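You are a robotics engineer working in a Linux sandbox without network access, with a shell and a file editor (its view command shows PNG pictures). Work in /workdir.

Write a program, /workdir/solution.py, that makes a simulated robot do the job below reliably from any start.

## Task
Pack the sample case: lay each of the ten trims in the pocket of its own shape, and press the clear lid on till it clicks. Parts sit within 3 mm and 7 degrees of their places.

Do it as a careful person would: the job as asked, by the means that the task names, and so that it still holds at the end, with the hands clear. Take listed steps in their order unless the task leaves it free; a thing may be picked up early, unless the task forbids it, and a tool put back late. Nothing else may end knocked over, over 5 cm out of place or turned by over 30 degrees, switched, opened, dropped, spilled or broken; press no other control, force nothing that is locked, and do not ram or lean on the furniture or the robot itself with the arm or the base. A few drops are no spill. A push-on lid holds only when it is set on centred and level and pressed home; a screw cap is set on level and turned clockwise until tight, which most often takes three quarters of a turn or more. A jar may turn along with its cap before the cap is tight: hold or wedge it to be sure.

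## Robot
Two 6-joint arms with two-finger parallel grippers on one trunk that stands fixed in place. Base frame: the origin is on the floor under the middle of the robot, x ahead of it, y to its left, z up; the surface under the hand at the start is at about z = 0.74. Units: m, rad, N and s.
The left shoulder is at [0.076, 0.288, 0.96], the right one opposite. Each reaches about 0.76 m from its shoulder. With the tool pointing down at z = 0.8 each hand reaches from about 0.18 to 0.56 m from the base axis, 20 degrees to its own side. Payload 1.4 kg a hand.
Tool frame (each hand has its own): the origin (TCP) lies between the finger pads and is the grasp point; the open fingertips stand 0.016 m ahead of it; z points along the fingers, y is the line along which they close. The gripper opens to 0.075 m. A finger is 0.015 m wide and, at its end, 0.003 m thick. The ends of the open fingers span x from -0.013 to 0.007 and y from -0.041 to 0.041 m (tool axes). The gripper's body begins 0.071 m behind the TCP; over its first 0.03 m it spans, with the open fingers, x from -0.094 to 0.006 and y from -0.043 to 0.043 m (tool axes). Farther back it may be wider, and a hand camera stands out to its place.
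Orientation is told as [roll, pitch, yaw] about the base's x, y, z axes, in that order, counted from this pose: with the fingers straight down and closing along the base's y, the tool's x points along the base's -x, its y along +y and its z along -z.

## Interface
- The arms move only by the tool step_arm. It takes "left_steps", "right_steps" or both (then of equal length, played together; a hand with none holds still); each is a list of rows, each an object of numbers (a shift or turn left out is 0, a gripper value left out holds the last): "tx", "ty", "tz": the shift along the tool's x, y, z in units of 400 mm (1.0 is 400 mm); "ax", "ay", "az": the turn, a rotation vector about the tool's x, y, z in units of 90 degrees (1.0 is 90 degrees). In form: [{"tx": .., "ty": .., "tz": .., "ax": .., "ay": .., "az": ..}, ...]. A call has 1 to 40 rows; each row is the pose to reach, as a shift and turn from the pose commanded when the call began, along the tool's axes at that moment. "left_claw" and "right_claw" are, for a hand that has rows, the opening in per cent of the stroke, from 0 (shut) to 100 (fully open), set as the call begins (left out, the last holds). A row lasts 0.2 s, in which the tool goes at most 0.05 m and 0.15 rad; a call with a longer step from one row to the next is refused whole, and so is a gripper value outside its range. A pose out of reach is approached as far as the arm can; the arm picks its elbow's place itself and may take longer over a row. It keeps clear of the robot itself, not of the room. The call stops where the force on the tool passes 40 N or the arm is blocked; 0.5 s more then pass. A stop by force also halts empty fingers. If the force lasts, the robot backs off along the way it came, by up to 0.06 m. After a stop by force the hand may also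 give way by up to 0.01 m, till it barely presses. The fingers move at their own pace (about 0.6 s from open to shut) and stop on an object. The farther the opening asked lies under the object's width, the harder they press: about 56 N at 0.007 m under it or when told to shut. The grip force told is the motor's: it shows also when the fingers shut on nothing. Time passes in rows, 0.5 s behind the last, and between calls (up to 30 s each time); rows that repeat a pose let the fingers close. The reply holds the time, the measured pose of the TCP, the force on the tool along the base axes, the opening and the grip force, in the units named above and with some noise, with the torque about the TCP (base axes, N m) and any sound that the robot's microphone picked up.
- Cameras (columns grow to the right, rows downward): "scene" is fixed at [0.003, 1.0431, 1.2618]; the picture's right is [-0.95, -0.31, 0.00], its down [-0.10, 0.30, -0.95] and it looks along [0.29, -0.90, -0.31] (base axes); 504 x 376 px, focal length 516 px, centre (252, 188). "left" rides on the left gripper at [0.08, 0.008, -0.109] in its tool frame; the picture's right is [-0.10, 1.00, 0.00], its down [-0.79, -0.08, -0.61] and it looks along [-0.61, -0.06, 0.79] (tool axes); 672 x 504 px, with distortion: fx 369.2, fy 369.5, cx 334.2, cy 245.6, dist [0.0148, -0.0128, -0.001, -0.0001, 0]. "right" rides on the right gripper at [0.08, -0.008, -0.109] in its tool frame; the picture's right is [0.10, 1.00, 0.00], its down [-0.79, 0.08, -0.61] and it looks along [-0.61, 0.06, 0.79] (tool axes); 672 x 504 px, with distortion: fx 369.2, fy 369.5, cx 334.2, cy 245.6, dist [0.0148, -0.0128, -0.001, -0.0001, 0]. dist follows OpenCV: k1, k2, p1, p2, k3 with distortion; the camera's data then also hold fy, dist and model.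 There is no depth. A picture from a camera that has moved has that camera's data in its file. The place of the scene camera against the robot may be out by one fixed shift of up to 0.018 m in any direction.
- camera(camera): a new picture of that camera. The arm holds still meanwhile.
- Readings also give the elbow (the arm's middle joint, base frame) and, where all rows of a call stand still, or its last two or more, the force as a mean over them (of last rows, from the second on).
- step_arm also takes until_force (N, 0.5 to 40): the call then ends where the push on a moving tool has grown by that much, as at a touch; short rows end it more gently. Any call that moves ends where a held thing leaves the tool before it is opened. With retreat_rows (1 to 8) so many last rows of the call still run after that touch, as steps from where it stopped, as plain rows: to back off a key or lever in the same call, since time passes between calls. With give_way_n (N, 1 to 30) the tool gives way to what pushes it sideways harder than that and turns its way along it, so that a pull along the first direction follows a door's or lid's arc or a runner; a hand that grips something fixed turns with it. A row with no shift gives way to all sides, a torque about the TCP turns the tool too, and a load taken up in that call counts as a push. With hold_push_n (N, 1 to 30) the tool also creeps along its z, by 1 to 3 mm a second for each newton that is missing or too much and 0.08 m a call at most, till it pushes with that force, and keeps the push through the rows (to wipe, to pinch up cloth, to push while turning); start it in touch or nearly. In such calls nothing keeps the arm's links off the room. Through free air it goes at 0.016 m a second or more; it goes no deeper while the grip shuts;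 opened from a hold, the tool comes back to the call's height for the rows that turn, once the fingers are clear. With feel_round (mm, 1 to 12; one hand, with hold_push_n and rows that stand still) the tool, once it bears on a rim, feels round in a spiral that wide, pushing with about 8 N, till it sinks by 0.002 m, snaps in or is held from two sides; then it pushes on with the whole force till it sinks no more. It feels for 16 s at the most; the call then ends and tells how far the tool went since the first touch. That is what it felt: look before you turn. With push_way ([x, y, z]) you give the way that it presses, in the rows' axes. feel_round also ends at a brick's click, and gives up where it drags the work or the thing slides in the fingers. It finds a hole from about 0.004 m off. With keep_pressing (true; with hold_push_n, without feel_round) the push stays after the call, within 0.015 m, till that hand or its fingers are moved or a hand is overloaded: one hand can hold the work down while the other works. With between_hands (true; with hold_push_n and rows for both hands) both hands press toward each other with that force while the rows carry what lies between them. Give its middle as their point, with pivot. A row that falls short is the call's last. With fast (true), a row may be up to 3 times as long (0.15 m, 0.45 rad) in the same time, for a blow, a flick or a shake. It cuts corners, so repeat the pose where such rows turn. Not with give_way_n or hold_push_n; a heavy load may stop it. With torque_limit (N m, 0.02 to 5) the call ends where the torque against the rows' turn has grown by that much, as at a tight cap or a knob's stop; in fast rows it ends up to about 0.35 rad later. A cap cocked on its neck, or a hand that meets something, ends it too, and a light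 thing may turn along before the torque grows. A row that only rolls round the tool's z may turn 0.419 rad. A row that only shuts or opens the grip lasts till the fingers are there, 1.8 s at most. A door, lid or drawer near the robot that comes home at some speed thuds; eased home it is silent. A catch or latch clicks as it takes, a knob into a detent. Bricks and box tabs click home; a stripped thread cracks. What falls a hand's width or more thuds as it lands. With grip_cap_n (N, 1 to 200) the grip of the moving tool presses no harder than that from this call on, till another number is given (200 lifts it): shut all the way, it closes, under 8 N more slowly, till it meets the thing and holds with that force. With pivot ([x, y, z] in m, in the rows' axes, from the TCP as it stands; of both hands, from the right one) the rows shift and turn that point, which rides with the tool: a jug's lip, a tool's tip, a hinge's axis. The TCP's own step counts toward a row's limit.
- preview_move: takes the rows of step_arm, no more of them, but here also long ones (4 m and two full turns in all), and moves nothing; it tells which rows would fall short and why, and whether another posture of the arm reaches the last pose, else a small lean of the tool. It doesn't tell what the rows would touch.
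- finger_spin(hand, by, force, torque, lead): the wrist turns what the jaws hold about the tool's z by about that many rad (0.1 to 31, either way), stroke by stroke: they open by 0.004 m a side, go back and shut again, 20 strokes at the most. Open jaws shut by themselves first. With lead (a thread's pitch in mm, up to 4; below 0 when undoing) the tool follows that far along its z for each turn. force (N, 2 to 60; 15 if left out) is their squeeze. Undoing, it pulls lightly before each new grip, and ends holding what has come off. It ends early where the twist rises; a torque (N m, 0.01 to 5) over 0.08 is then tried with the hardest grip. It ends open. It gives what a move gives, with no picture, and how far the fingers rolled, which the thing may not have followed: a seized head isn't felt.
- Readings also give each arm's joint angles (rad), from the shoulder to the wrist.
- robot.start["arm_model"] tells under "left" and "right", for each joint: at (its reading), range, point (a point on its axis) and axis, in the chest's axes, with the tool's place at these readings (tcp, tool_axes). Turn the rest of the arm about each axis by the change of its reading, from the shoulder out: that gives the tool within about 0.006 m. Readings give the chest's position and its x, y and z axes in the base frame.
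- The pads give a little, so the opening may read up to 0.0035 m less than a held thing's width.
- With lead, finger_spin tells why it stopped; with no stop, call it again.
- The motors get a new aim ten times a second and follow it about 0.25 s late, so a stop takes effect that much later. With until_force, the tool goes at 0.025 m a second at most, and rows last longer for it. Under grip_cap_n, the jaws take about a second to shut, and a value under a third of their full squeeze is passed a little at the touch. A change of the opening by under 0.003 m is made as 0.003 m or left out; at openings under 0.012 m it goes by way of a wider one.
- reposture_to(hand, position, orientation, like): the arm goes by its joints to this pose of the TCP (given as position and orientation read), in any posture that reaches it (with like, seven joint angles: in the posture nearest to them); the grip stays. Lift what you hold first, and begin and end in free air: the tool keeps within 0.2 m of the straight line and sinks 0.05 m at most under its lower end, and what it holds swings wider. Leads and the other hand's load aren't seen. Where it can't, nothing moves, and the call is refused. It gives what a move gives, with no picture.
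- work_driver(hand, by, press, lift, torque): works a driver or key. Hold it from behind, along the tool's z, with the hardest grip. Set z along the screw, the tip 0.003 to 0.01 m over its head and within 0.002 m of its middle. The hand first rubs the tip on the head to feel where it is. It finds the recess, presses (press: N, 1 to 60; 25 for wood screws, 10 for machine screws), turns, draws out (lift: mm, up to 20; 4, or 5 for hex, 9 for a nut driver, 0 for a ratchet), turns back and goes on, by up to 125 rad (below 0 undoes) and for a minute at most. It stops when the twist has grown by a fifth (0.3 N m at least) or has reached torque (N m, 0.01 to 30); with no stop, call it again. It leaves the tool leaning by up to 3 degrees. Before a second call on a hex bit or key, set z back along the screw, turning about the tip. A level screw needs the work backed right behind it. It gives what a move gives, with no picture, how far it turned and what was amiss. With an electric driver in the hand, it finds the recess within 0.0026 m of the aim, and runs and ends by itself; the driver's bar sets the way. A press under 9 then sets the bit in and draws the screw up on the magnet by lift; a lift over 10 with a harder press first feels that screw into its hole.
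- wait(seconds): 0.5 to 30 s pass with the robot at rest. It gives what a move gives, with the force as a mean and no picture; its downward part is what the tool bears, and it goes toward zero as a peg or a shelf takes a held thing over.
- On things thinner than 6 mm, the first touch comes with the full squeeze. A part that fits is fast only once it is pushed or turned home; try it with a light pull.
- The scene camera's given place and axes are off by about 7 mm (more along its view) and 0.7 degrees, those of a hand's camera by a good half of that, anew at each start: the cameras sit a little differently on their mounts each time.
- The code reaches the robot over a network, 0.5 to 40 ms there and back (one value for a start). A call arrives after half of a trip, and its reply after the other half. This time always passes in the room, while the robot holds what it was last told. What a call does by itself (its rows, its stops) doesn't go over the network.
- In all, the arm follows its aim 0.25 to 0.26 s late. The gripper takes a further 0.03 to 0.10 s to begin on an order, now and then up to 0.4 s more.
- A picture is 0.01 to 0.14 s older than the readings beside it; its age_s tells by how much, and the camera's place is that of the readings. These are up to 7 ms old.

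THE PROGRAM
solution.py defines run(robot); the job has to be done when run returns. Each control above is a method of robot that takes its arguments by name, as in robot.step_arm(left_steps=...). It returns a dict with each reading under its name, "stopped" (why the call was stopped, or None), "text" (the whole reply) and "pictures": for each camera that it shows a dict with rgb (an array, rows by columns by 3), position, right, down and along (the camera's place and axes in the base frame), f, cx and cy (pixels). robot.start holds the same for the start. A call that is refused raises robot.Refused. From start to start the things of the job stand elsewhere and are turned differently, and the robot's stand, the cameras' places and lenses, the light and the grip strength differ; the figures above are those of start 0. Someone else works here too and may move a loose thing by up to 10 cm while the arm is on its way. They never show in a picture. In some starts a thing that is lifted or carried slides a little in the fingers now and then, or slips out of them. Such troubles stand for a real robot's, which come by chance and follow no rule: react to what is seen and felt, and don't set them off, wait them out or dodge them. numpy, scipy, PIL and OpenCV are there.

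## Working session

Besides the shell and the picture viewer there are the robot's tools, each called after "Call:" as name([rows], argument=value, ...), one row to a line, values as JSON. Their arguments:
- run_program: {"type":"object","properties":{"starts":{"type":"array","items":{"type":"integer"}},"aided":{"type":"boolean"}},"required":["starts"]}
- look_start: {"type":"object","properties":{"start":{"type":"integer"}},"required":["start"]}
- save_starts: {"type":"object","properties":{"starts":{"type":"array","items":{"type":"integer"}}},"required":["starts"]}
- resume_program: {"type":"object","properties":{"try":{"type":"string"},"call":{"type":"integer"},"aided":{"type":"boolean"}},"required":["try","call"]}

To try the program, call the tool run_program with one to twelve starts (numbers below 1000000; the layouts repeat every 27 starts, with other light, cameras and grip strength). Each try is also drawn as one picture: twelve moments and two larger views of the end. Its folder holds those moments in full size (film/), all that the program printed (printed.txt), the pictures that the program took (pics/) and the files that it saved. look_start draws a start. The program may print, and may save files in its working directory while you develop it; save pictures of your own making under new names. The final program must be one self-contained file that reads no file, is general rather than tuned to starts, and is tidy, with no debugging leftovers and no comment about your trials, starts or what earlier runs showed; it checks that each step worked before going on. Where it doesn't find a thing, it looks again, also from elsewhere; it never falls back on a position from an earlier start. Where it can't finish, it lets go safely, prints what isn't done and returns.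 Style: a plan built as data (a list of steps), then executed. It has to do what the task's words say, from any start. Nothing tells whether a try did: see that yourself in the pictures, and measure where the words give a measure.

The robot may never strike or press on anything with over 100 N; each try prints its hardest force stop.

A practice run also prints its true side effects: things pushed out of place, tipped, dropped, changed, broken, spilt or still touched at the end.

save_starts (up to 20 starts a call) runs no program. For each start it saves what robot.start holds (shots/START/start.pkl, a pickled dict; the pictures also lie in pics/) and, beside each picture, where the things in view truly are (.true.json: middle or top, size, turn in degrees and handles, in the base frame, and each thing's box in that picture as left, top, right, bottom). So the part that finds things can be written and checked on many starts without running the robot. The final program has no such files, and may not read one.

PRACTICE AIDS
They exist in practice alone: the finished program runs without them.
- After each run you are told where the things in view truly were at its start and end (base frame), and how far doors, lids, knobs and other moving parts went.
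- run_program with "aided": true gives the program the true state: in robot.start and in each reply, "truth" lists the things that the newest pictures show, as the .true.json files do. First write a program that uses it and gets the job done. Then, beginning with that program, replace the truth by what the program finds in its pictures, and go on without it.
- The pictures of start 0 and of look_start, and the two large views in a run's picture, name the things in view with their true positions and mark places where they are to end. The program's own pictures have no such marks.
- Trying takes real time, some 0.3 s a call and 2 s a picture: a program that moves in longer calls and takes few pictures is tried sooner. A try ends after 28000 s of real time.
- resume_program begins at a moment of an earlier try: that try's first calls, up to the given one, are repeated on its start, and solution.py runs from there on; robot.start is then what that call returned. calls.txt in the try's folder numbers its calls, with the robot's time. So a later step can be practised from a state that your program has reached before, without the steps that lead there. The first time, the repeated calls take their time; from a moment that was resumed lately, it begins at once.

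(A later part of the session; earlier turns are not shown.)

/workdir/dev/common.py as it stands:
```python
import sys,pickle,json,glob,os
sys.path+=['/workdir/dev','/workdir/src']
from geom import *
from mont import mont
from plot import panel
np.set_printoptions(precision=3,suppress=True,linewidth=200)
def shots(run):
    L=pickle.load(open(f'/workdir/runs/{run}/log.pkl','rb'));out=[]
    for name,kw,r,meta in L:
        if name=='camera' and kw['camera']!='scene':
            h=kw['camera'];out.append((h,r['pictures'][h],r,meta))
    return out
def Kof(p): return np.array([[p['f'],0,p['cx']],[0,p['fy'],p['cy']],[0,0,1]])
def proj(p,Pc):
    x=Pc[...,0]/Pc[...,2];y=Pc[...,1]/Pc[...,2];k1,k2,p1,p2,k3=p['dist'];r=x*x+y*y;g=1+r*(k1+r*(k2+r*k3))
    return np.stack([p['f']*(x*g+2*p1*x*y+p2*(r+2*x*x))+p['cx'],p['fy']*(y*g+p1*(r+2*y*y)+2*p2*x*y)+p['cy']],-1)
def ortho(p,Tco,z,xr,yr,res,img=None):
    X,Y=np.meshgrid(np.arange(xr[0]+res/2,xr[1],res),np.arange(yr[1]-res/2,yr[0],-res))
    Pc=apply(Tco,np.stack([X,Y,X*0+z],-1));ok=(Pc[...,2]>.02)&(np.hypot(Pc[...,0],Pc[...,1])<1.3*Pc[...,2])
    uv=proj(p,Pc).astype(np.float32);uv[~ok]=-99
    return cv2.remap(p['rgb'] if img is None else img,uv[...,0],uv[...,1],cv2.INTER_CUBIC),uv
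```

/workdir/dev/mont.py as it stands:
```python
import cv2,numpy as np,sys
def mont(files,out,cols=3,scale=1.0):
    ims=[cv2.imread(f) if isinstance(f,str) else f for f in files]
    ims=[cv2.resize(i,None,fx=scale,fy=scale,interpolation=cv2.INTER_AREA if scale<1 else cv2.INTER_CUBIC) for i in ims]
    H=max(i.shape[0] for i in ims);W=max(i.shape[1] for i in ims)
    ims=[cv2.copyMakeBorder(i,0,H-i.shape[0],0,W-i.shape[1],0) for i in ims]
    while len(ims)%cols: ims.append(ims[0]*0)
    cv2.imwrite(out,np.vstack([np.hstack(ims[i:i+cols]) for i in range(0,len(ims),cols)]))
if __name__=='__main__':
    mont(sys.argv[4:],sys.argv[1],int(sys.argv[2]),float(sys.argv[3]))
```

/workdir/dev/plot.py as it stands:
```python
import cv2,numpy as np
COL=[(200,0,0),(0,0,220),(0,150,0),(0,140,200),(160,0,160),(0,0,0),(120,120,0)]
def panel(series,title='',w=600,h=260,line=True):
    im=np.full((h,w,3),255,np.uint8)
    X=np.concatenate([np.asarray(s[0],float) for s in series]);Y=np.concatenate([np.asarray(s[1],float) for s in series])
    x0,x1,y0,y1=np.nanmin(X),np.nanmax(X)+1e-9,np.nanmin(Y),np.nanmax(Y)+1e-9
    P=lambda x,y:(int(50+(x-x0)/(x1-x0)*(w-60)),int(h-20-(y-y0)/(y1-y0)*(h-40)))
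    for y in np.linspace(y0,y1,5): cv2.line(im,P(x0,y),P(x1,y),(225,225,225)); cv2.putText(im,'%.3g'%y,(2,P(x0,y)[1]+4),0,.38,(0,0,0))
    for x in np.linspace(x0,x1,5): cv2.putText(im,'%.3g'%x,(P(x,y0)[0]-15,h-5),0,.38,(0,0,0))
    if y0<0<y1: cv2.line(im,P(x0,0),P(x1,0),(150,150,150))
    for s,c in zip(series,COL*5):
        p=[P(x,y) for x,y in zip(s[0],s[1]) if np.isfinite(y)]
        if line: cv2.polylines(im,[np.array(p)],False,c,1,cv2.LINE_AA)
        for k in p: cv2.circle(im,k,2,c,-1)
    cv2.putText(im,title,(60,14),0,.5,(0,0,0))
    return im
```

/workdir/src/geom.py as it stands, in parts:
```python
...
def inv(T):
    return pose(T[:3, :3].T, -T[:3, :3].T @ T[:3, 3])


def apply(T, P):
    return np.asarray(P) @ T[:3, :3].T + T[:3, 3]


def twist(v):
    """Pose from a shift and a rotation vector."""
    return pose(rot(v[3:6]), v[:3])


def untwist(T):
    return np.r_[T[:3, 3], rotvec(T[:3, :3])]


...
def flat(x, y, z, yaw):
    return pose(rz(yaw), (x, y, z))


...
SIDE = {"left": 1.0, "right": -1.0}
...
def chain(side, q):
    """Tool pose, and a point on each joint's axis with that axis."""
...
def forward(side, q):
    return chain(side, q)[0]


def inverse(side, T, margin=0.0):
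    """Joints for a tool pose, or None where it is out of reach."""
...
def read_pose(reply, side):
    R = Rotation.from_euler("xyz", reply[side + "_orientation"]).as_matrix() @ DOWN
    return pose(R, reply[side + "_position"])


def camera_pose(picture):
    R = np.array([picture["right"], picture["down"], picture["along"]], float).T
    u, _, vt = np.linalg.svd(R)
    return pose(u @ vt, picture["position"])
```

Call:
run_program(starts=[0])

```text
start 0: the program ran to its end; ended at 251 s after 88 calls; force stops 0; side effects: none; picture: runs/008_start0/film.png
truly, at the start (base frame, m): sample case middle [0.33, -0.01, 0.75], turned -90.0 degrees; strap buckle middle [0.515, 0.177, 0.746], turned 119.0 degrees; round ring middle [0.385, -0.207, 0.745], turned 162.0 degrees; wedge cord lock middle [0.29, -0.184, 0.746], turned 99.0 degrees; strap slider middle [0.602, 0.2, 0.745], turned -86.0 degrees; triangle ring middle [0.314, -0.24, 0.745], turned -133.0 degrees; oval cord lock middle [0.587, 0.124, 0.746], turned 111.0 degrees; strap hook middle [0.495, -0.252, 0.745], turned 153.0 degrees; half-round ring middle [0.634, -0.012, 0.745], turned -41.0 degrees; ladder lock middle [0.616, -0.229, 0.745], turned -61.0 degrees; bell cord end middle [0.219, 0.065, 0.747], turned -86.0 degrees; sample case lid middle [0.484, -0.016, 0.764], turned -90.0 degrees; drum hood middle [0.285, -0.337, 0.75], turned -90.0 degrees; baffle ring middle [0.38, -0.36, 0.749], turned -90.0 degrees; separator drum middle [0.471, -0.358, 0.776], turned -140.0 degrees; blue toggle button middle [0.324, 0.301, 0.759], turned -90.0 degrees
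truly, at the end (base frame, m): sample case middle [0.33, -0.01, 0.75], turned -90.0 degrees; strap buckle middle [0.515, 0.177, 0.746], turned 119.0 degrees; round ring middle [0.385, -0.207, 0.745], turned 162.0 degrees; wedge cord lock middle [0.29, -0.184, 0.746], turned 99.0 degrees; strap slider middle [0.602, 0.2, 0.745], turned -86.0 degrees; triangle ring middle [0.314, -0.24, 0.745], turned -133.0 degrees; oval cord lock middle [0.587, 0.124, 0.746], turned 111.0 degrees; strap hook middle [0.495, -0.252, 0.745], turned 153.0 degrees; half-round ring middle [0.634, -0.012, 0.745], turned -41.0 degrees; bell cord end middle [0.219, 0.065, 0.747], turned -86.0 degrees; sample case lid middle [0.484, -0.016, 0.764], turned -90.0 degrees; floor disc middle [0.252, -0.423, 0.745], turned -90.0 degrees; drum hood middle [0.285, -0.337, 0.75], turned -90.0 degrees; rotor middle [0.258, -0.501, 0.747], turned -70.0 degrees; baffle ring middle [0.38, -0.36, 0.749], turned -90.0 degrees; small thumb nut middle [0.258, -0.565, 0.747], turned -90.0 degrees
0 fast mean [  6.2  -9.  -11.5  14.7 -13.9  16.3] sd [ 2.3 11.4  7.7  5.4  1.   1.9] xyz [ 1.4 -1.2  7.4] [1.4 1.9 5.9] D [-27.3 -68.9  96.2]
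0 mid mean [  8.7  -5.  -13.8  15.9 -14.5  14.4] sd [1.2 8.4 6.7 3.7 1.6 2.3] xyz [ 1.9 -0.4  6.2] [0.9 1.1 3.6] D [-27.  -69.5  96.5]
0 slow mean [  9.2  -2.6 -11.7  15.  -13.3  15. ] sd [ 1.2 12.9  4.9  3.4  1.4  1.4] xyz [1.8 0.4 4.6] [1.5 1.3 6.1] D [-27.4 -68.8  96.2]
0 ease mean [  9.2  -4.5  -8.6  13.9 -12.8  16.1] sd [0.8 6.5 6.3 2.7 2.2 2. ] xyz [1.6 0.6 4.8] [1.2 1.2 3.1] D [-27.2 -69.3  96.4]
1 fast mean [  6.8 -16.8 -12.5  19.3 -15.7  15.5] sd [1.2 3.6 4.2 3.8 1.1 2.1] xyz [ 0.8 -2.5  6.1] [0.6 0.7 0.6] D [-74.8 -50.1 124.9]
1 mid mean [  6.9 -19.  -12.3  16.6 -14.6  16.4] sd [1.8 2.6 3.2 3.1 2.6 2.4] xyz [ 1.4 -2.9  6.6] [0.4 0.4 0.6] D [-71.6 -52.3 123.9]
1 slow mean [  8.2 -17.9 -15.8  19.4 -14.5  15.7] sd [1.1 1.1 2.2 1.6 2.3 1.9] xyz [ 2.1 -2.9  7. ] [0.3 0.4 0.3] D [-73.5 -51.8 125.3]
1 ease mean [ 10.7 -14.5 -14.7  19.4 -15.8  13.3] sd [1.9 1.9 1.7 1.4 1.2 2.1] xyz [ 1.8 -2.1  6.1] [0.6 0.7 0.6] D [-74.3 -51.8 126.1]
2 fast mean [  5.8 -15.  -13.7  18.  -15.4  16.1] sd [1.4 9.7 7.8 4.7 1.9 2. ] xyz [ 0.9 -1.2 10.4] [1.3 0.8 4.2] D [-20.9 -81.6 102.5]
2 mid mean [  8.  -10.2 -15.1  16.4 -14.1  16. ] sd [ 1.4 10.9  8.5  4.8  1.5  1.5] xyz [ 1.7 -0.4  8.7] [2.  1.6 7. ] D [-21.7 -80.3 102. ]
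2 slow mean [  8.4   3.1 -17.9  19.7 -13.9  16.6] sd [1.  9.7 5.  4.7 1.9 0.7] xyz [0.6 0.8 3. ] [1.  0.6 4.1] D [-19.4 -84.2 103.6]
2 ease mean [  8.7  -0.4 -19.4  21.4 -13.8  16.1] sd [1.4 4.7 4.7 3.  1.7 1.5] xyz [1.2 0.7 5.1] [0.5 0.2 1.9] D [-17.9 -86.8 104.7]
```

```bash
cd /workdir
cat > dev/kincal.py <<'E'
from common import *
from scipy.optimize import least_squares
curves,depth,TT=pickle.load(open('out/ba3.pkl','rb'))
def data(run,h):
    L=pickle.load(open(f'runs/{run}/log.pkl','rb'));out=[];i=-1
    mounts=[]
    for name,kw,r,meta in L:
        if 'left_position' in r:last=r
        if name=='camera':
            i+=1
            if kw['camera']==h:
                C=camera_pose(r['pictures'][h]);mounts.append(untwist(inv(read_pose(last,h))@C))
                if (run,i) in TT: out.append([C,TT[run,i][0],inverse(h,meta['cmd'][h],-1),last])
    M=twist(np.median(mounts,0))
    for o in out:o[0]=inverse(h,o[0]@inv(M),-1)
    return M,out
def torques(h,q):
    T,P,A=chain(h,q);g=np.array([0,0,-9.81])
    ms=[(1.2,(P[1]+P[2])/2,2),(1.0,(P[2]+P[3])/2,3),(.45,(P[3]+P[4])/2,4),(.4,P[4],5),(.8,apply(T,(-.04,0,-.10)),6)]
    return np.array([sum(m*np.cross(c-P[j],g)@A[j] for m,c,k in ms if j<k) for j in range(6)])
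if __name__=='__main__':
  for run,Tc in (('006_start0',flat(.33,-.01,.761,-np.pi/2)),('006_start6',flat(.256,.121,.761,np.radians(91)))):
    for h in SIDE:
        M,D=data(run,h);qm=np.mean([d[0] for d in D],0)
        tau=[torques(h,d[0]) for d in D];sg=[np.tanh((d[2]-d[0])/.005) for d in D];er=[(d[2]-d[0])/[.0085,.025,.02,.019,.014,.016] for d in D]
        for name,use in (('offs',[0,0,0,0,0]),('g+sign',[1,1,0,0,0]),('g+lin',[1,0,0,1,0]),('g+s+gear',[1,1,0,0,1]),('g+s+gs',[1,1,1,0,0])):
            def res(x):
                r=[]
                for d,t,s,e in zip(D,tau,sg,er):
                    q=d[0]+x[:6]+x[18:24]*t*use[0]+x[24:30]*(s*use[1]+e*use[3])+x[30:36]*(np.tanh(t/.05)*use[2]+(d[0]-qm)*use[4])
                    C=forward(h,q)@M@twist(x[6:12]);true=Tc@twist(x[12:18])@inv(d[1])
                    e=untwist(inv(C@inv(M))@true@inv(M));r.append(e*[1e3,1e3,1e3,200,200,200])
                return np.r_[np.ravel(r),x[:6]*3,x[6:9]*100,x[9:12]*20,x[12:15]*100,x[15:17]*3000,x[17]*30,x[18:]*10]
            f=least_squares(res,np.zeros(36),loss='soft_l1');r=res(f.x)[:len(D)*6].reshape(-1,6)
            print(run[-1],h[0],len(D),'%9s'%name,np.round(np.sqrt((r**2).mean(0))*[1,1,1,5,5,5],2),np.round(f.x[30:]*1e3,1) if use[2]+use[4] else '')
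            if name=='g+sign':print('       q',np.round(f.x[:6]*1e3),'cam',np.round(f.x[6:12]*1e3,1),'case',np.round(f.x[12:18]*1e3,1),'\n       g',np.round(f.x[18:24]*1e3,1),'play',np.round(f.x[24:30]*1e3,1))
E
python3 dev/kincal.py
```

```text
0 l 27      offs [1.52 1.35 0.92 2.59 3.45 3.25] 
0 l 27    g+sign [0.69 0.92 0.58 2.65 2.48 1.36] 
       q [ 16.   1. -28.  93.  25. -55.] cam [-0.4  0.8  4.  -2.  -1.9  2.2] case [ -6.5 -13.8   2.7  -0.1  -0.   12.5] 
       g [  0.    0.7   2.5  12.7 -25.7   2.4] play [-4.6 -2.1 -0.  -1.7 -2.  -1.6]
0 l 27     g+lin [0.75 0.9  0.59 2.65 2.57 1.42] 
0 l 27  g+s+gear [0.62 0.83 0.6  2.55 2.51 1.35] [ -2.6  -2.8  -7.6  -5.8 -19.6  -0.2]
0 l 27    g+s+gs [0.64 0.9  0.57 2.46 2.3  1.33] [-0.   0.2 -2.6  3.   3.9 13.6]
0 r 28      offs [0.91 0.86 1.   2.82 2.46 4.  ] 
0 r 28    g+sign [0.44 0.42 0.81 2.18 1.95 1.16] 
       q [ 13. -17.   6. -26. -44. -16.] cam [ 0.5  5.2 -5.   1.7  4.2  1.8] case [ 1.4  1.   0.9 -0.2  0.1  7.2] 
       g [ -0.    1.1   2.7   8.1 -16.7  -0.5] play [-3.5 -1.4 -1.  -2.1 -1.8 -1.3]
0 r 28     g+lin [0.5  0.45 0.85 2.21 2.08 1.34] 
0 r 28  g+s+gear [0.44 0.41 0.81 2.1  1.9  1.19] [ -1.1  -5.5  -1.7  -2.5 -19.2   0.1]
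0 r 28    g+s+gs [0.43 0.42 0.82 2.15 1.91 1.16] [-0.  -1.4  0.5  1.2  0.2 -5.2]
6 l 17      offs [0.62 0.55 0.66 3.   2.17 4.42] 
6 l 17    g+sign [0.42 0.35 0.46 2.04 1.77 3.27] 
       q [ 16. -19.  23.  75.  -5. -18.] cam [ 1.8  0.9  0.7  5.6  6.4 -1.3] case [ 2.4 15.4  5.   0.   0.  12.8] 
       g [-0.   2.1 -4.6 16.3  2.3 -5.3] play [-2.4 -1.8  0.7 -0.5 -1.4 -1.6]
6 l 17     g+lin [0.43 0.42 0.41 2.17 1.91 3.45] 
6 l 17  g+s+gear [0.39 0.33 0.46 2.31 1.63 1.65] [-7.3 -4.  -2.1  0.5 -2.1 -1.1]
6 l 17    g+s+gs [0.39 0.34 0.46 2.11 1.49 2.91] [  0.   -1.7   2.    2.6   0.8 -55.3]
6 r 25      offs [0.94 0.94 1.2  2.14 2.71 4.1 ] 
6 r 25    g+sign [0.81 0.69 0.86 1.85 2.11 3.53] 
       q [  7.  -7.   8.  14. -35.  17.] cam [ 3.6 -3.2  0.6 -0.3  9.1 -6.6] case [-2.7  2.1  1.4  0.1 -0.1 -3.9] 
       g [ 0.   1.  -0.6  6.3  9.6  2.7] play [-3.4 -1.7  0.7  1.3 -3.3 -1.2]
6 r 25     g+lin [0.9  0.89 1.03 2.23 1.86 3.94] 
6 r 25  g+s+gear [0.87 0.56 0.83 1.62 2.1  2.94] [-16.    1.5  -1.4  -1.9 -18.4   0. ]
6 r 25    g+s+gs [0.8  0.69 0.86 1.88 2.15 3.45] [-0.  -0.4  0.5  0.7  0.8 30.1]
```

```bash
cd /workdir; cat > dev/t.py <<'E'
from common import *
S=[s for s in shots('007_start0') if s[3]['note']=='fingers']
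f=lambda p,a,b,c,d,k:cv2.resize(np.clip(255*(p['rgb'][a:b,c:d,::-1]/255.)**.55,0,255).astype(np.uint8),None,fx=k,fy=k,interpolation=cv2.INTER_CUBIC)
mont([f(S[i][1],170,290,200,480,3) for i in (0,3,7,8,11,15)],'out/m.png',2)
E
python3 dev/t.py
```

```text
(no output)
```

View /workdir/out/m.png

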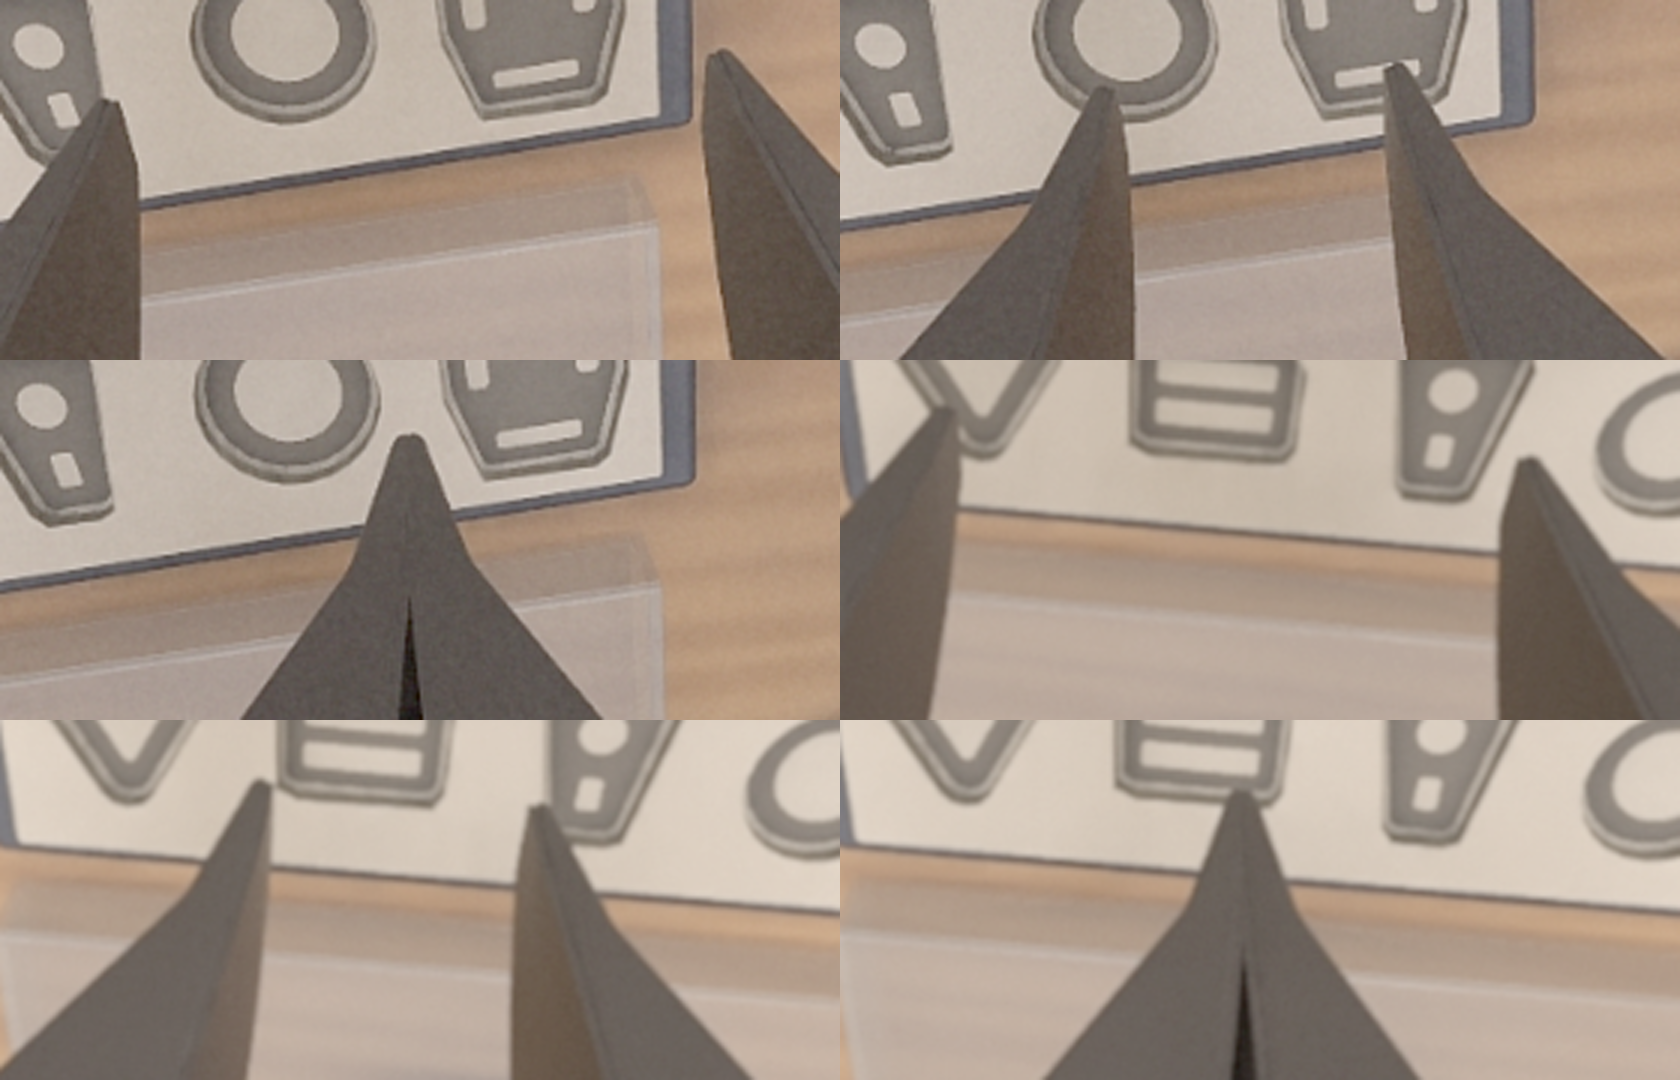

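```bash
cd /workdir; cat > src/view.py <<'E'

# ------------------------------------------------------------------ pictures


class View:
    """One picture of a hand camera. Poses named `seen` are in the camera's frame."""

    def __init__(self, picture):
        self.rgb = np.asarray(picture["rgb"], np.float32)
        self.grey = self.rgb.mean(2)
        self.size = np.array(self.grey.shape[::-1])
        self.focal = np.array([picture["f"], picture.get("fy", picture["f"])])
        self.centre = np.array([picture["cx"], picture["cy"]])
        self.dist = np.array(picture.get("dist", np.zeros(5)), float)
        self.clear = np.ones(self.grey.shape, np.uint8)

    def project(self, P):
        xy = np.clip(P[..., :2] / np.maximum(P[..., 2:], 1e-3), -1.6, 1.6)
        x, y = xy[..., 0], xy[..., 1]
        k1, k2, p1, p2, k3 = self.dist
        r = x * x + y * y
        gain = 1 + r * (k1 + r * (k2 + r * k3))
        bent = np.stack([x * gain + 2 * p1 * x * y + p2 * (r + 2 * x * x),
                         y * gain + p1 * (r + 2 * y * y) + 2 * p2 * x * y], -1)
        return np.where(P[..., 2:] > 0.01, bent * self.focal + self.centre, -1000.0)

    def rays(self, uv):
        K = np.array([[self.focal[0], 0, self.centre[0]], [0, self.focal[1], self.centre[1]], [0, 0, 1]])
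        xy = cv2.undistortPoints(np.asarray(uv, float).reshape(-1, 1, 2), K, self.dist)[:, 0]
        return np.c_[xy, np.ones(len(xy))]

    def onto(self, uv, seen, height=0.0):
        """Where the rays of these pixels meet the plane z = height of a frame."""
        eye = inv(seen)
        d = self.rays(uv) @ eye[:3, :3].T
        return eye[:3, 3] + d * ((height - eye[2, 3]) / np.minimum(d[:, 2], -1e-3))[:, None]

    def fill(self, mask, P, value, grow=0):
        """Paints a polygon, given in the camera's frame, into a mask."""
        if np.all(P[:, 2] > 0.011):
            polygon = [np.round(self.project(P) * 16).astype(np.int32)]
            cv2.fillPoly(mask, polygon, value, shift=4)
            if grow:
                cv2.polylines(mask, polygon, True, value, 2 * grow, shift=4)

    def fill_hull(self, mask, P, value, grow=0):
        P = P[P[:, 2] > 0.011]
        if len(P) > 2:
            order = cv2.convexHull(self.project(P).astype(np.float32), returnPoints=False)[:, 0]
            self.fill(mask, P[order], value, grow)


def sample(image, uv, how=cv2.INTER_LINEAR):
    uv = np.asarray(uv, np.float32)
    shape = uv.shape[:-1]
    count = int(np.prod(shape))
    if count == 0:
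        return np.zeros(shape + image.shape[2:], image.dtype)
    padded = np.zeros((-(-count // 1024) * 1024, 2), np.float32)
    padded[:count] = uv.reshape(-1, 2)
    out = cv2.remap(image, padded.reshape(-1, 1024, 2), None, how)
    return out.reshape((-1,) + image.shape[2:])[:count].reshape(shape + image.shape[2:])


def spaced(line, step, closed=True):
    """Evenly spaced points along a polyline, and its direction at each."""
    line = np.asarray(line, float)
    if closed:
        line = np.r_[line, line[:1]]
    run = np.r_[0, np.cumsum(np.linalg.norm(np.diff(line, axis=0), axis=1))]
    n = max(2, int(run[-1] / step))
    at = (np.arange(n) + 0.5) * run[-1] / n

    def along(s):
        return np.stack([np.interp(s, run, column) for column in line.T], 1)

    way = along(at + step / 4) - along(at - step / 4)
    return along(at), way / np.linalg.norm(way, axis=1, keepdims=True)


def level_edges(outline, z, step, flip=False):
    """Edge samples (point, direction) of an outline in mm at height z. Seen from
    above, the side to the right of the direction is the outside unless flipped."""
    points, way = spaced(outline[::-1] if flip else outline, step)
    return np.c_[points / 1000, np.full(len(points), z), way, np.zeros(len(points))]


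def edge_frames(view, seen, edges):
    """Pixel, unit normal (to the right of the direction) and camera point of each sample."""
    P = apply(seen, edges[:, :3])
    uv = view.project(P)
    way = view.project(P + 1e-4 * edges[:, 3:6] @ seen[:3, :3].T) - uv
    way /= np.linalg.norm(way, axis=1, keepdims=True) + 1e-12
    return uv, np.c_[-way[:, 1], way[:, 0]], P


def find_edges(image, clear, uv, normal, reach, signed):
    """Offset along the normal to the best edge, its strength, and whether it could be looked for.
    A signed edge must grow brighter along the normal."""
    steps = np.arange(-reach - 1, reach + 1.01, 0.5)
    line = uv[:, None] + steps[:, None] * normal[:, None]
    aside = np.c_[normal[:, 1], -normal[:, 0]][:, None] * 0.7
    profile = sum(sample(image, line + k * aside, cv2.INTER_CUBIC) for k in (-1, 0, 1)) / 3
    visible = sample(clear, line[:, [0, len(steps) // 2, -1]], cv2.INTER_NEAREST).min(1) > 0
    slope = profile[:, 2:] - profile[:, :-2]
    if not signed:
        slope = np.sqrt((slope ** 2).mean(2))
    left, mid, right = slope[:, :-2], slope[:, 1:-1], slope[:, 2:]
    merit = np.where((mid >= left) & (mid > right), mid * np.exp(-0.5 * (steps[2:-2] / reach) ** 2), 0)
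    rows, best = np.arange(len(uv)), merit.argmax(1)
    a, b, c = left[rows, best], mid[rows, best], right[rows, best]
    offset = steps[best + 2] + 0.25 * np.clip((a - c) / np.minimum(a - 2 * b + c, -1e-6), -1, 1)
    return offset, np.where(merit[rows, best] > 0, b, 0.0), visible


@dataclass
class Fit:
    seen: np.ndarray
    share: float = 0.0      # of the visible samples, those that lie on an edge
    count: int = 0          # samples that lie on an edge
    cover: float = 0.0      # of all samples, those that are visible
    spread: np.ndarray = field(default_factory=lambda: np.eye(6))


def fit_edges(view, seen, edges_at, reaches, sigma, prior=None, signed=False, clear=None, faint=5.0):
    """Moves a model onto the picture's edges. `sigma` holds it to the prior pose, in the model's own axes."""
    image = view.grey if signed else view.rgb
    clear = view.clear if clear is None else clear
    prior = seen if prior is None else prior
    hold = np.diag(1 / np.square(sigma))
    fit = Fit(seen)
    for reach in reaches:
        edges = edges_at(seen)
        uv, normal, P = edge_frames(view, seen, edges)
        offset, strength, visible = find_edges(image, clear, uv, normal, reach, signed)
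        found = visible & (strength > faint)
        if found.sum() < 8:
            return Fit(seen)
        nf = normal * view.focal / P[:, 2:]
        pull = np.c_[nf, -(nf * P[:, :2]).sum(1) / P[:, 2]] @ seen[:3, :3]
        J = np.c_[pull, np.cross(edges[:, :3], pull)]
        trust = found * np.minimum(1, strength / (3 * faint))
        away, step, scale = untwist(inv(prior) @ seen), np.zeros(6), 0.3 * reach
        for soft in (3, 1.5, 1, 1):
            weight = trust / (1 + ((offset - J @ step) / (soft * scale)) ** 2) ** 2 / (1.6 * scale) ** 2
            information = J.T @ (J * weight[:, None]) + hold
            step = np.linalg.solve(information, J.T @ (weight * offset) - hold @ away)
        seen = seen @ twist(step)
        on_edge = found & (np.abs(offset - J @ step) < 0.6)
        fit = Fit(seen, on_edge.sum() / visible.sum(), int(on_edge.sum()), visible.mean(), np.linalg.inv(information))
    return fit
E
cat >> dev/common.py <<'E'
def load(*mods):
    g=sys._getframe(1).f_globals
    for m in mods: exec(compile(open(f'/workdir/src/{m}.py').read(),f'/workdir/src/{m}.py','exec'),g)
E
cat > dev/fing.py <<'E'
from common import *
load('shapes','view')
from scipy.optimize import least_squares
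import kincal
CAM={('0','left'):[-0.4,0.8,4.,-2.,-1.9,2.2],('0','right'):[0.5,5.2,-5.,1.7,4.2,1.8],('6','left'):[1.8,0.9,0.7,5.6,6.4,-1.3],('6','right'):[3.6,-3.2,0.6,-0.3,9.1,-6.6]}
keys=list(CAM);M0={k:kincal.data('006_start'+k[0],k[1])[0]@twist(np.array(CAM[k])*1e-3) for k in keys}
V=[]
for run in('007_start0','006_start0','006_start6'):
    L=pickle.load(open(f'runs/{run}/log.pkl','rb'));n=0
    for name,kw,r,meta in L:
        if 'left_position' in r:last=r
        if name=='camera' and meta['note']!='hand':
            h=kw['camera'];n+=1
            if run[2]=='7' or n%5<2: V.append((keys.index((run[-1],h)),View(r['pictures'][h]),last[h+'_width']))
X=np.array([(6,23,-60),(6,17,-45),(6,11.5,-28),(6,6,-9),(5,2,16),(5,0,16),(-4,0,16),(-16,0,3),(-30,.5,-15),(-55,1,-42)],float)
D=np.zeros((4,6));X0=X.copy()
def pts(X):
    P=[];
    for i in range(len(X)-1):
        n=max(2,int(np.linalg.norm(X0[i+1]-X0[i])/1.5));t=(np.arange(n)+.5)/n;P.append(np.c_[X[i]+t[:,None]*(X[i+1]-X[i]),np.tile((X[i+1]-X[i])/np.linalg.norm(X[i+1]-X[i]),(n,1))])
    return np.vstack(P)
def edges(X,w):
    P=pts(X);P[:,:3]/=1e3;P[:,1]+=w/2;Q=P*[1,-1,1,-1,1,-1];return np.r_[P,Q]
for it,reach in enumerate((14,10,7,5,3,2,2,1.5)):
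    obs=[]
    for k,v,w in V:
        E=edges(X,w);uv,n,_=edge_frames(v,inv(twist(D[k])@M0[keys[k]]),E);o,s,vis=find_edges(v.grey,v.clear,uv,n,reach,True)
        ok=vis&(s>6)
        if w<.025: N=len(E)//2;inner=np.tile(np.arange(N)>=len(pts(X[:5])),2);ok&=~inner
        obs.append((ok,uv+n*o[:,None],n))
    def res(x):
        X=x[:30].reshape(-1,3);D=x[30:].reshape(4,6)*1e-3;r=[];S=[inv(twist(D[k])@M0[keys[k]]) for k in range(4)]
        for (k,v,w),(ok,q,n) in zip(V,obs): r.append(((v.project(apply(S[k],edges(X,w)[ok,:3]))-q[ok])*n[ok]).sum(1)*.3)
        return np.r_[np.concatenate(r),(X-X0).ravel()*.08,X[5:7,1]*5,(D*[700,700,700,200,200,200]).ravel()]
    f=least_squares(res,np.r_[X.ravel(),D.ravel()*1e3],loss='cauchy',f_scale=.08*reach,max_nfev=8);X=f.x[:30].reshape(-1,3);D=f.x[30:].reshape(4,6)*1e-3
    print(it,np.median(abs(f.fun))/.3,len(f.fun))
print(np.round(X,2).tolist());print(D*1e3)
ims=[]
for i in (0,11):
    k,v,w=V[i];im=cv2.resize(v.rgb[...,::-1].astype(np.uint8),None,fx=2,fy=2,interpolation=cv2.INTER_CUBIC)
    for u in v.project(apply(inv(twist(D[k])@M0[keys[k]]),edges(X,w)[:,:3])): cv2.circle(im,tuple(int(a*2+1) for a in u),1,(0,255,0),-1)
    ims.append(im[340:900,100:1340])
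mont(ims,'out/m.png',1)
E
time python3 dev/fing.py
```

```text
0 0.6402848766576845 11476
1 0.36072547443719694 11622
2 0.2842514159491707 10033
3 0.2239745661063014 8591
4 0.21266636828772748 9866
5 0.13712679768952132 9627
6 0.1162663757744883 9208
7 0.10853480879156277 8966
[[-1.9, 21.05, -55.33], [6.44, 27.61, -60.43], [6.26, 7.89, -13.02], [6.11, 7.34, -10.76], [6.01, 2.59, 15.84], [5.31, -0.02, 15.33], [-5.09, -0.0, 15.23], [-17.3, -0.02, 1.44], [-31.06, 0.94, -13.51], [-55.7, 2.58, -41.33]]
[[  0.061  -0.439  -0.96   -0.349  -0.935 -10.603]
 [  0.158  -0.143   2.686  -0.071   0.23    0.699]
 [ -0.582   0.735   0.438   2.014  -1.493   9.071]
 [ -0.179  -0.043  -0.04    1.939   0.188  11.208]]
real	0m53.892s
user	1m2.240s
sys	0m0.671s
```

```bash
cd /workdir && ls && wc -l src/* dev/* && cat src/geom.py
```

```text
dev
out
pics
runs
shots
solution.py
src
start0
   49 src/exp_base.py
  158 src/geom.py
   82 src/shapes.py
  151 src/view.py
   72 dev/ba.py
   44 dev/boot.py
   24 dev/common.py
   24 dev/dims.py
   48 dev/dims2.py
   43 dev/fing.py
   31 dev/fitsh.py
   36 dev/kincal.py
   23 dev/layouts.py
   10 dev/mont.py
   16 dev/plot.py
    4 dev/t.py
  815 total
import math
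import time
from dataclasses import dataclass, field

import cv2
import numpy as np
from scipy.spatial.transform import Rotation

# ---------------------------------------------------------------- geometry

DOWN = np.diag([-1.0, 1.0, -1.0])


def rot(v):
    return cv2.Rodrigues(np.asarray(v, float).reshape(3, 1))[0]


def rotvec(R):
    return Rotation.from_matrix(R).as_rotvec()


def rx(a):
    c, s = math.cos(a), math.sin(a)
    return np.array([[1, 0, 0], [0, c, -s], [0, s, c]])


def ry(a):
    c, s = math.cos(a), math.sin(a)
    return np.array([[c, 0, s], [0, 1, 0], [-s, 0, c]])


def rz(a):
    c, s = math.cos(a), math.sin(a)
    return np.array([[c, -s, 0], [s, c, 0], [0, 0, 1]])


def pose(R=None, p=(0, 0, 0)):
    T = np.eye(4)
    if R is not None:
        T[:3, :3] = R
    T[:3, 3] = p
    return T


def shift(x=0.0, y=0.0, z=0.0):
    return pose(None, (x, y, z))


def inv(T):
    return pose(T[:3, :3].T, -T[:3, :3].T @ T[:3, 3])


def apply(T, P):
    return np.asarray(P) @ T[:3, :3].T + T[:3, 3]


def twist(v):
    """Pose from a shift and a rotation vector."""
    return pose(rot(v[3:6]), v[:3])


def untwist(T):
    return np.r_[T[:3, 3], rotvec(T[:3, :3])]


def wrap(a):
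    return (a + math.pi) % (2 * math.pi) - math.pi


def yaw_of(T):
    return math.atan2(T[1, 0], T[0, 0])


def tilt_of(T):
    return math.acos(min(1.0, abs(T[2, 2])))


def flat(x, y, z, yaw):
    return pose(rz(yaw), (x, y, z))


def blend(A, B, s):
    turn = rotvec(A[:3, :3].T @ B[:3, :3])
    return pose(A[:3, :3] @ rot(turn * s), A[:3, 3] + s * (B[:3, 3] - A[:3, 3]))


# -------------------------------------------------------------- kinematics
# Joint vector: base turn, shoulder, elbow, wrist pitch, wrist swing, roll;
# all zero with the upper arm upright, the forearm level and the tool down.

SIDE = {"left": 1.0, "right": -1.0}
BASE_X, BASE_Y, SHOULDER_R, SHOULDER_Z = 0.06, 0.3, 0.02, 0.96
UPPER, FORE_X, FORE_Z, WRIST, HAND_X, HAND_Z = 0.264, 0.245, 0.06, 0.074, 0.044, 0.1663
FORE, FORE_ANGLE = math.hypot(FORE_X, FORE_Z), math.atan2(FORE_X, FORE_Z)
JOINT_LOW = np.array([-2.5, -1.536, -1.536, -3.107, -1.536, -2.059])
JOINT_HIGH = np.array([2.5, 2.059, 1.483, -0.035, 1.536, 2.059])


def joints_from_reading(side, angles):
    q, s, h = angles, SIDE[side], math.pi / 2
    return np.array([-s * q[0], q[1], q[3] - h, q[4] - h, s * (q[5] - h), s * q[6]])


def chain(side, q):
    """Tool pose, and a point on each joint's axis with that axis."""
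    R1 = rz(q[0])
    p1 = np.array([BASE_X, BASE_Y * SIDE[side], SHOULDER_Z])
    p2 = p1 + R1[:, 0] * SHOULDER_R
    p3 = p2 + (R1 @ ry(q[1]))[:, 2] * UPPER
    p4 = p3 + R1 @ ry(q[1] + q[2]) @ (FORE_X, 0, FORE_Z)
    R4 = R1 @ ry(q[1] + q[2] + q[3])
    p5 = p4 - R4[:, 2] * WRIST
    R5 = R4 @ rx(q[4])
    R = R5 @ rz(q[5]) @ DOWN
    axes = np.array([R1[:, 2], R1[:, 1], R1[:, 1], R1[:, 1], R4[:, 0], R5[:, 2]])
    return pose(R, p5 + R @ (HAND_X, 0, HAND_Z)), np.array([p1, p2, p3, p4, p5, p5]), axes


def forward(side, q):
    return chain(side, q)[0]


def inverse(side, T, margin=0.0):
    """Joints for a tool pose, or None where it is out of reach."""
    w = T[:3, 3] - T[:3, :3] @ (HAND_X, 0, HAND_Z) - (BASE_X, BASE_Y * SIDE[side], SHOULDER_Z)
    turn = math.atan2(w[1], w[0])
    M = rz(-turn) @ T[:3, :3] @ DOWN
    pitch = math.atan2(M[0, 2], M[2, 2])
    swing = -math.asin(max(-1.0, min(1.0, M[1, 2])))
    roll = math.atan2(M[1, 0], M[1, 1])
    r = math.hypot(w[0], w[1]) - SHOULDER_R + WRIST * math.sin(pitch)
    z = w[2] + WRIST * math.cos(pitch)
    c = (r * r + z * z - UPPER ** 2 - FORE ** 2) / (2 * UPPER * FORE)
    if abs(c) > 1:
        return None
    bend = math.acos(c)
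    shoulder = math.atan2(r, z) - math.atan2(FORE * math.sin(bend), UPPER + FORE * math.cos(bend))
    elbow = bend - FORE_ANGLE
    q = np.array([turn, shoulder, elbow, pitch - shoulder - elbow, swing, roll])
    if np.any(q < JOINT_LOW + margin) or np.any(q > JOINT_HIGH - margin):
        return None
    return q


def tool_pose(x, y, z, yaw=0.0, lean=0.0):
    """Fingers down, turned by yaw, and leaning forward about their closing line."""
    return pose(rz(yaw) @ ry(-lean) @ DOWN, (x, y, z))


def read_pose(reply, side):
    R = Rotation.from_euler("xyz", reply[side + "_orientation"]).as_matrix() @ DOWN
    return pose(R, reply[side + "_position"])


def camera_pose(picture):
    R = np.array([picture["right"], picture["down"], picture["along"]], float).T
    u, _, vt = np.linalg.svd(R)
    return pose(u @ vt, picture["position"])
```

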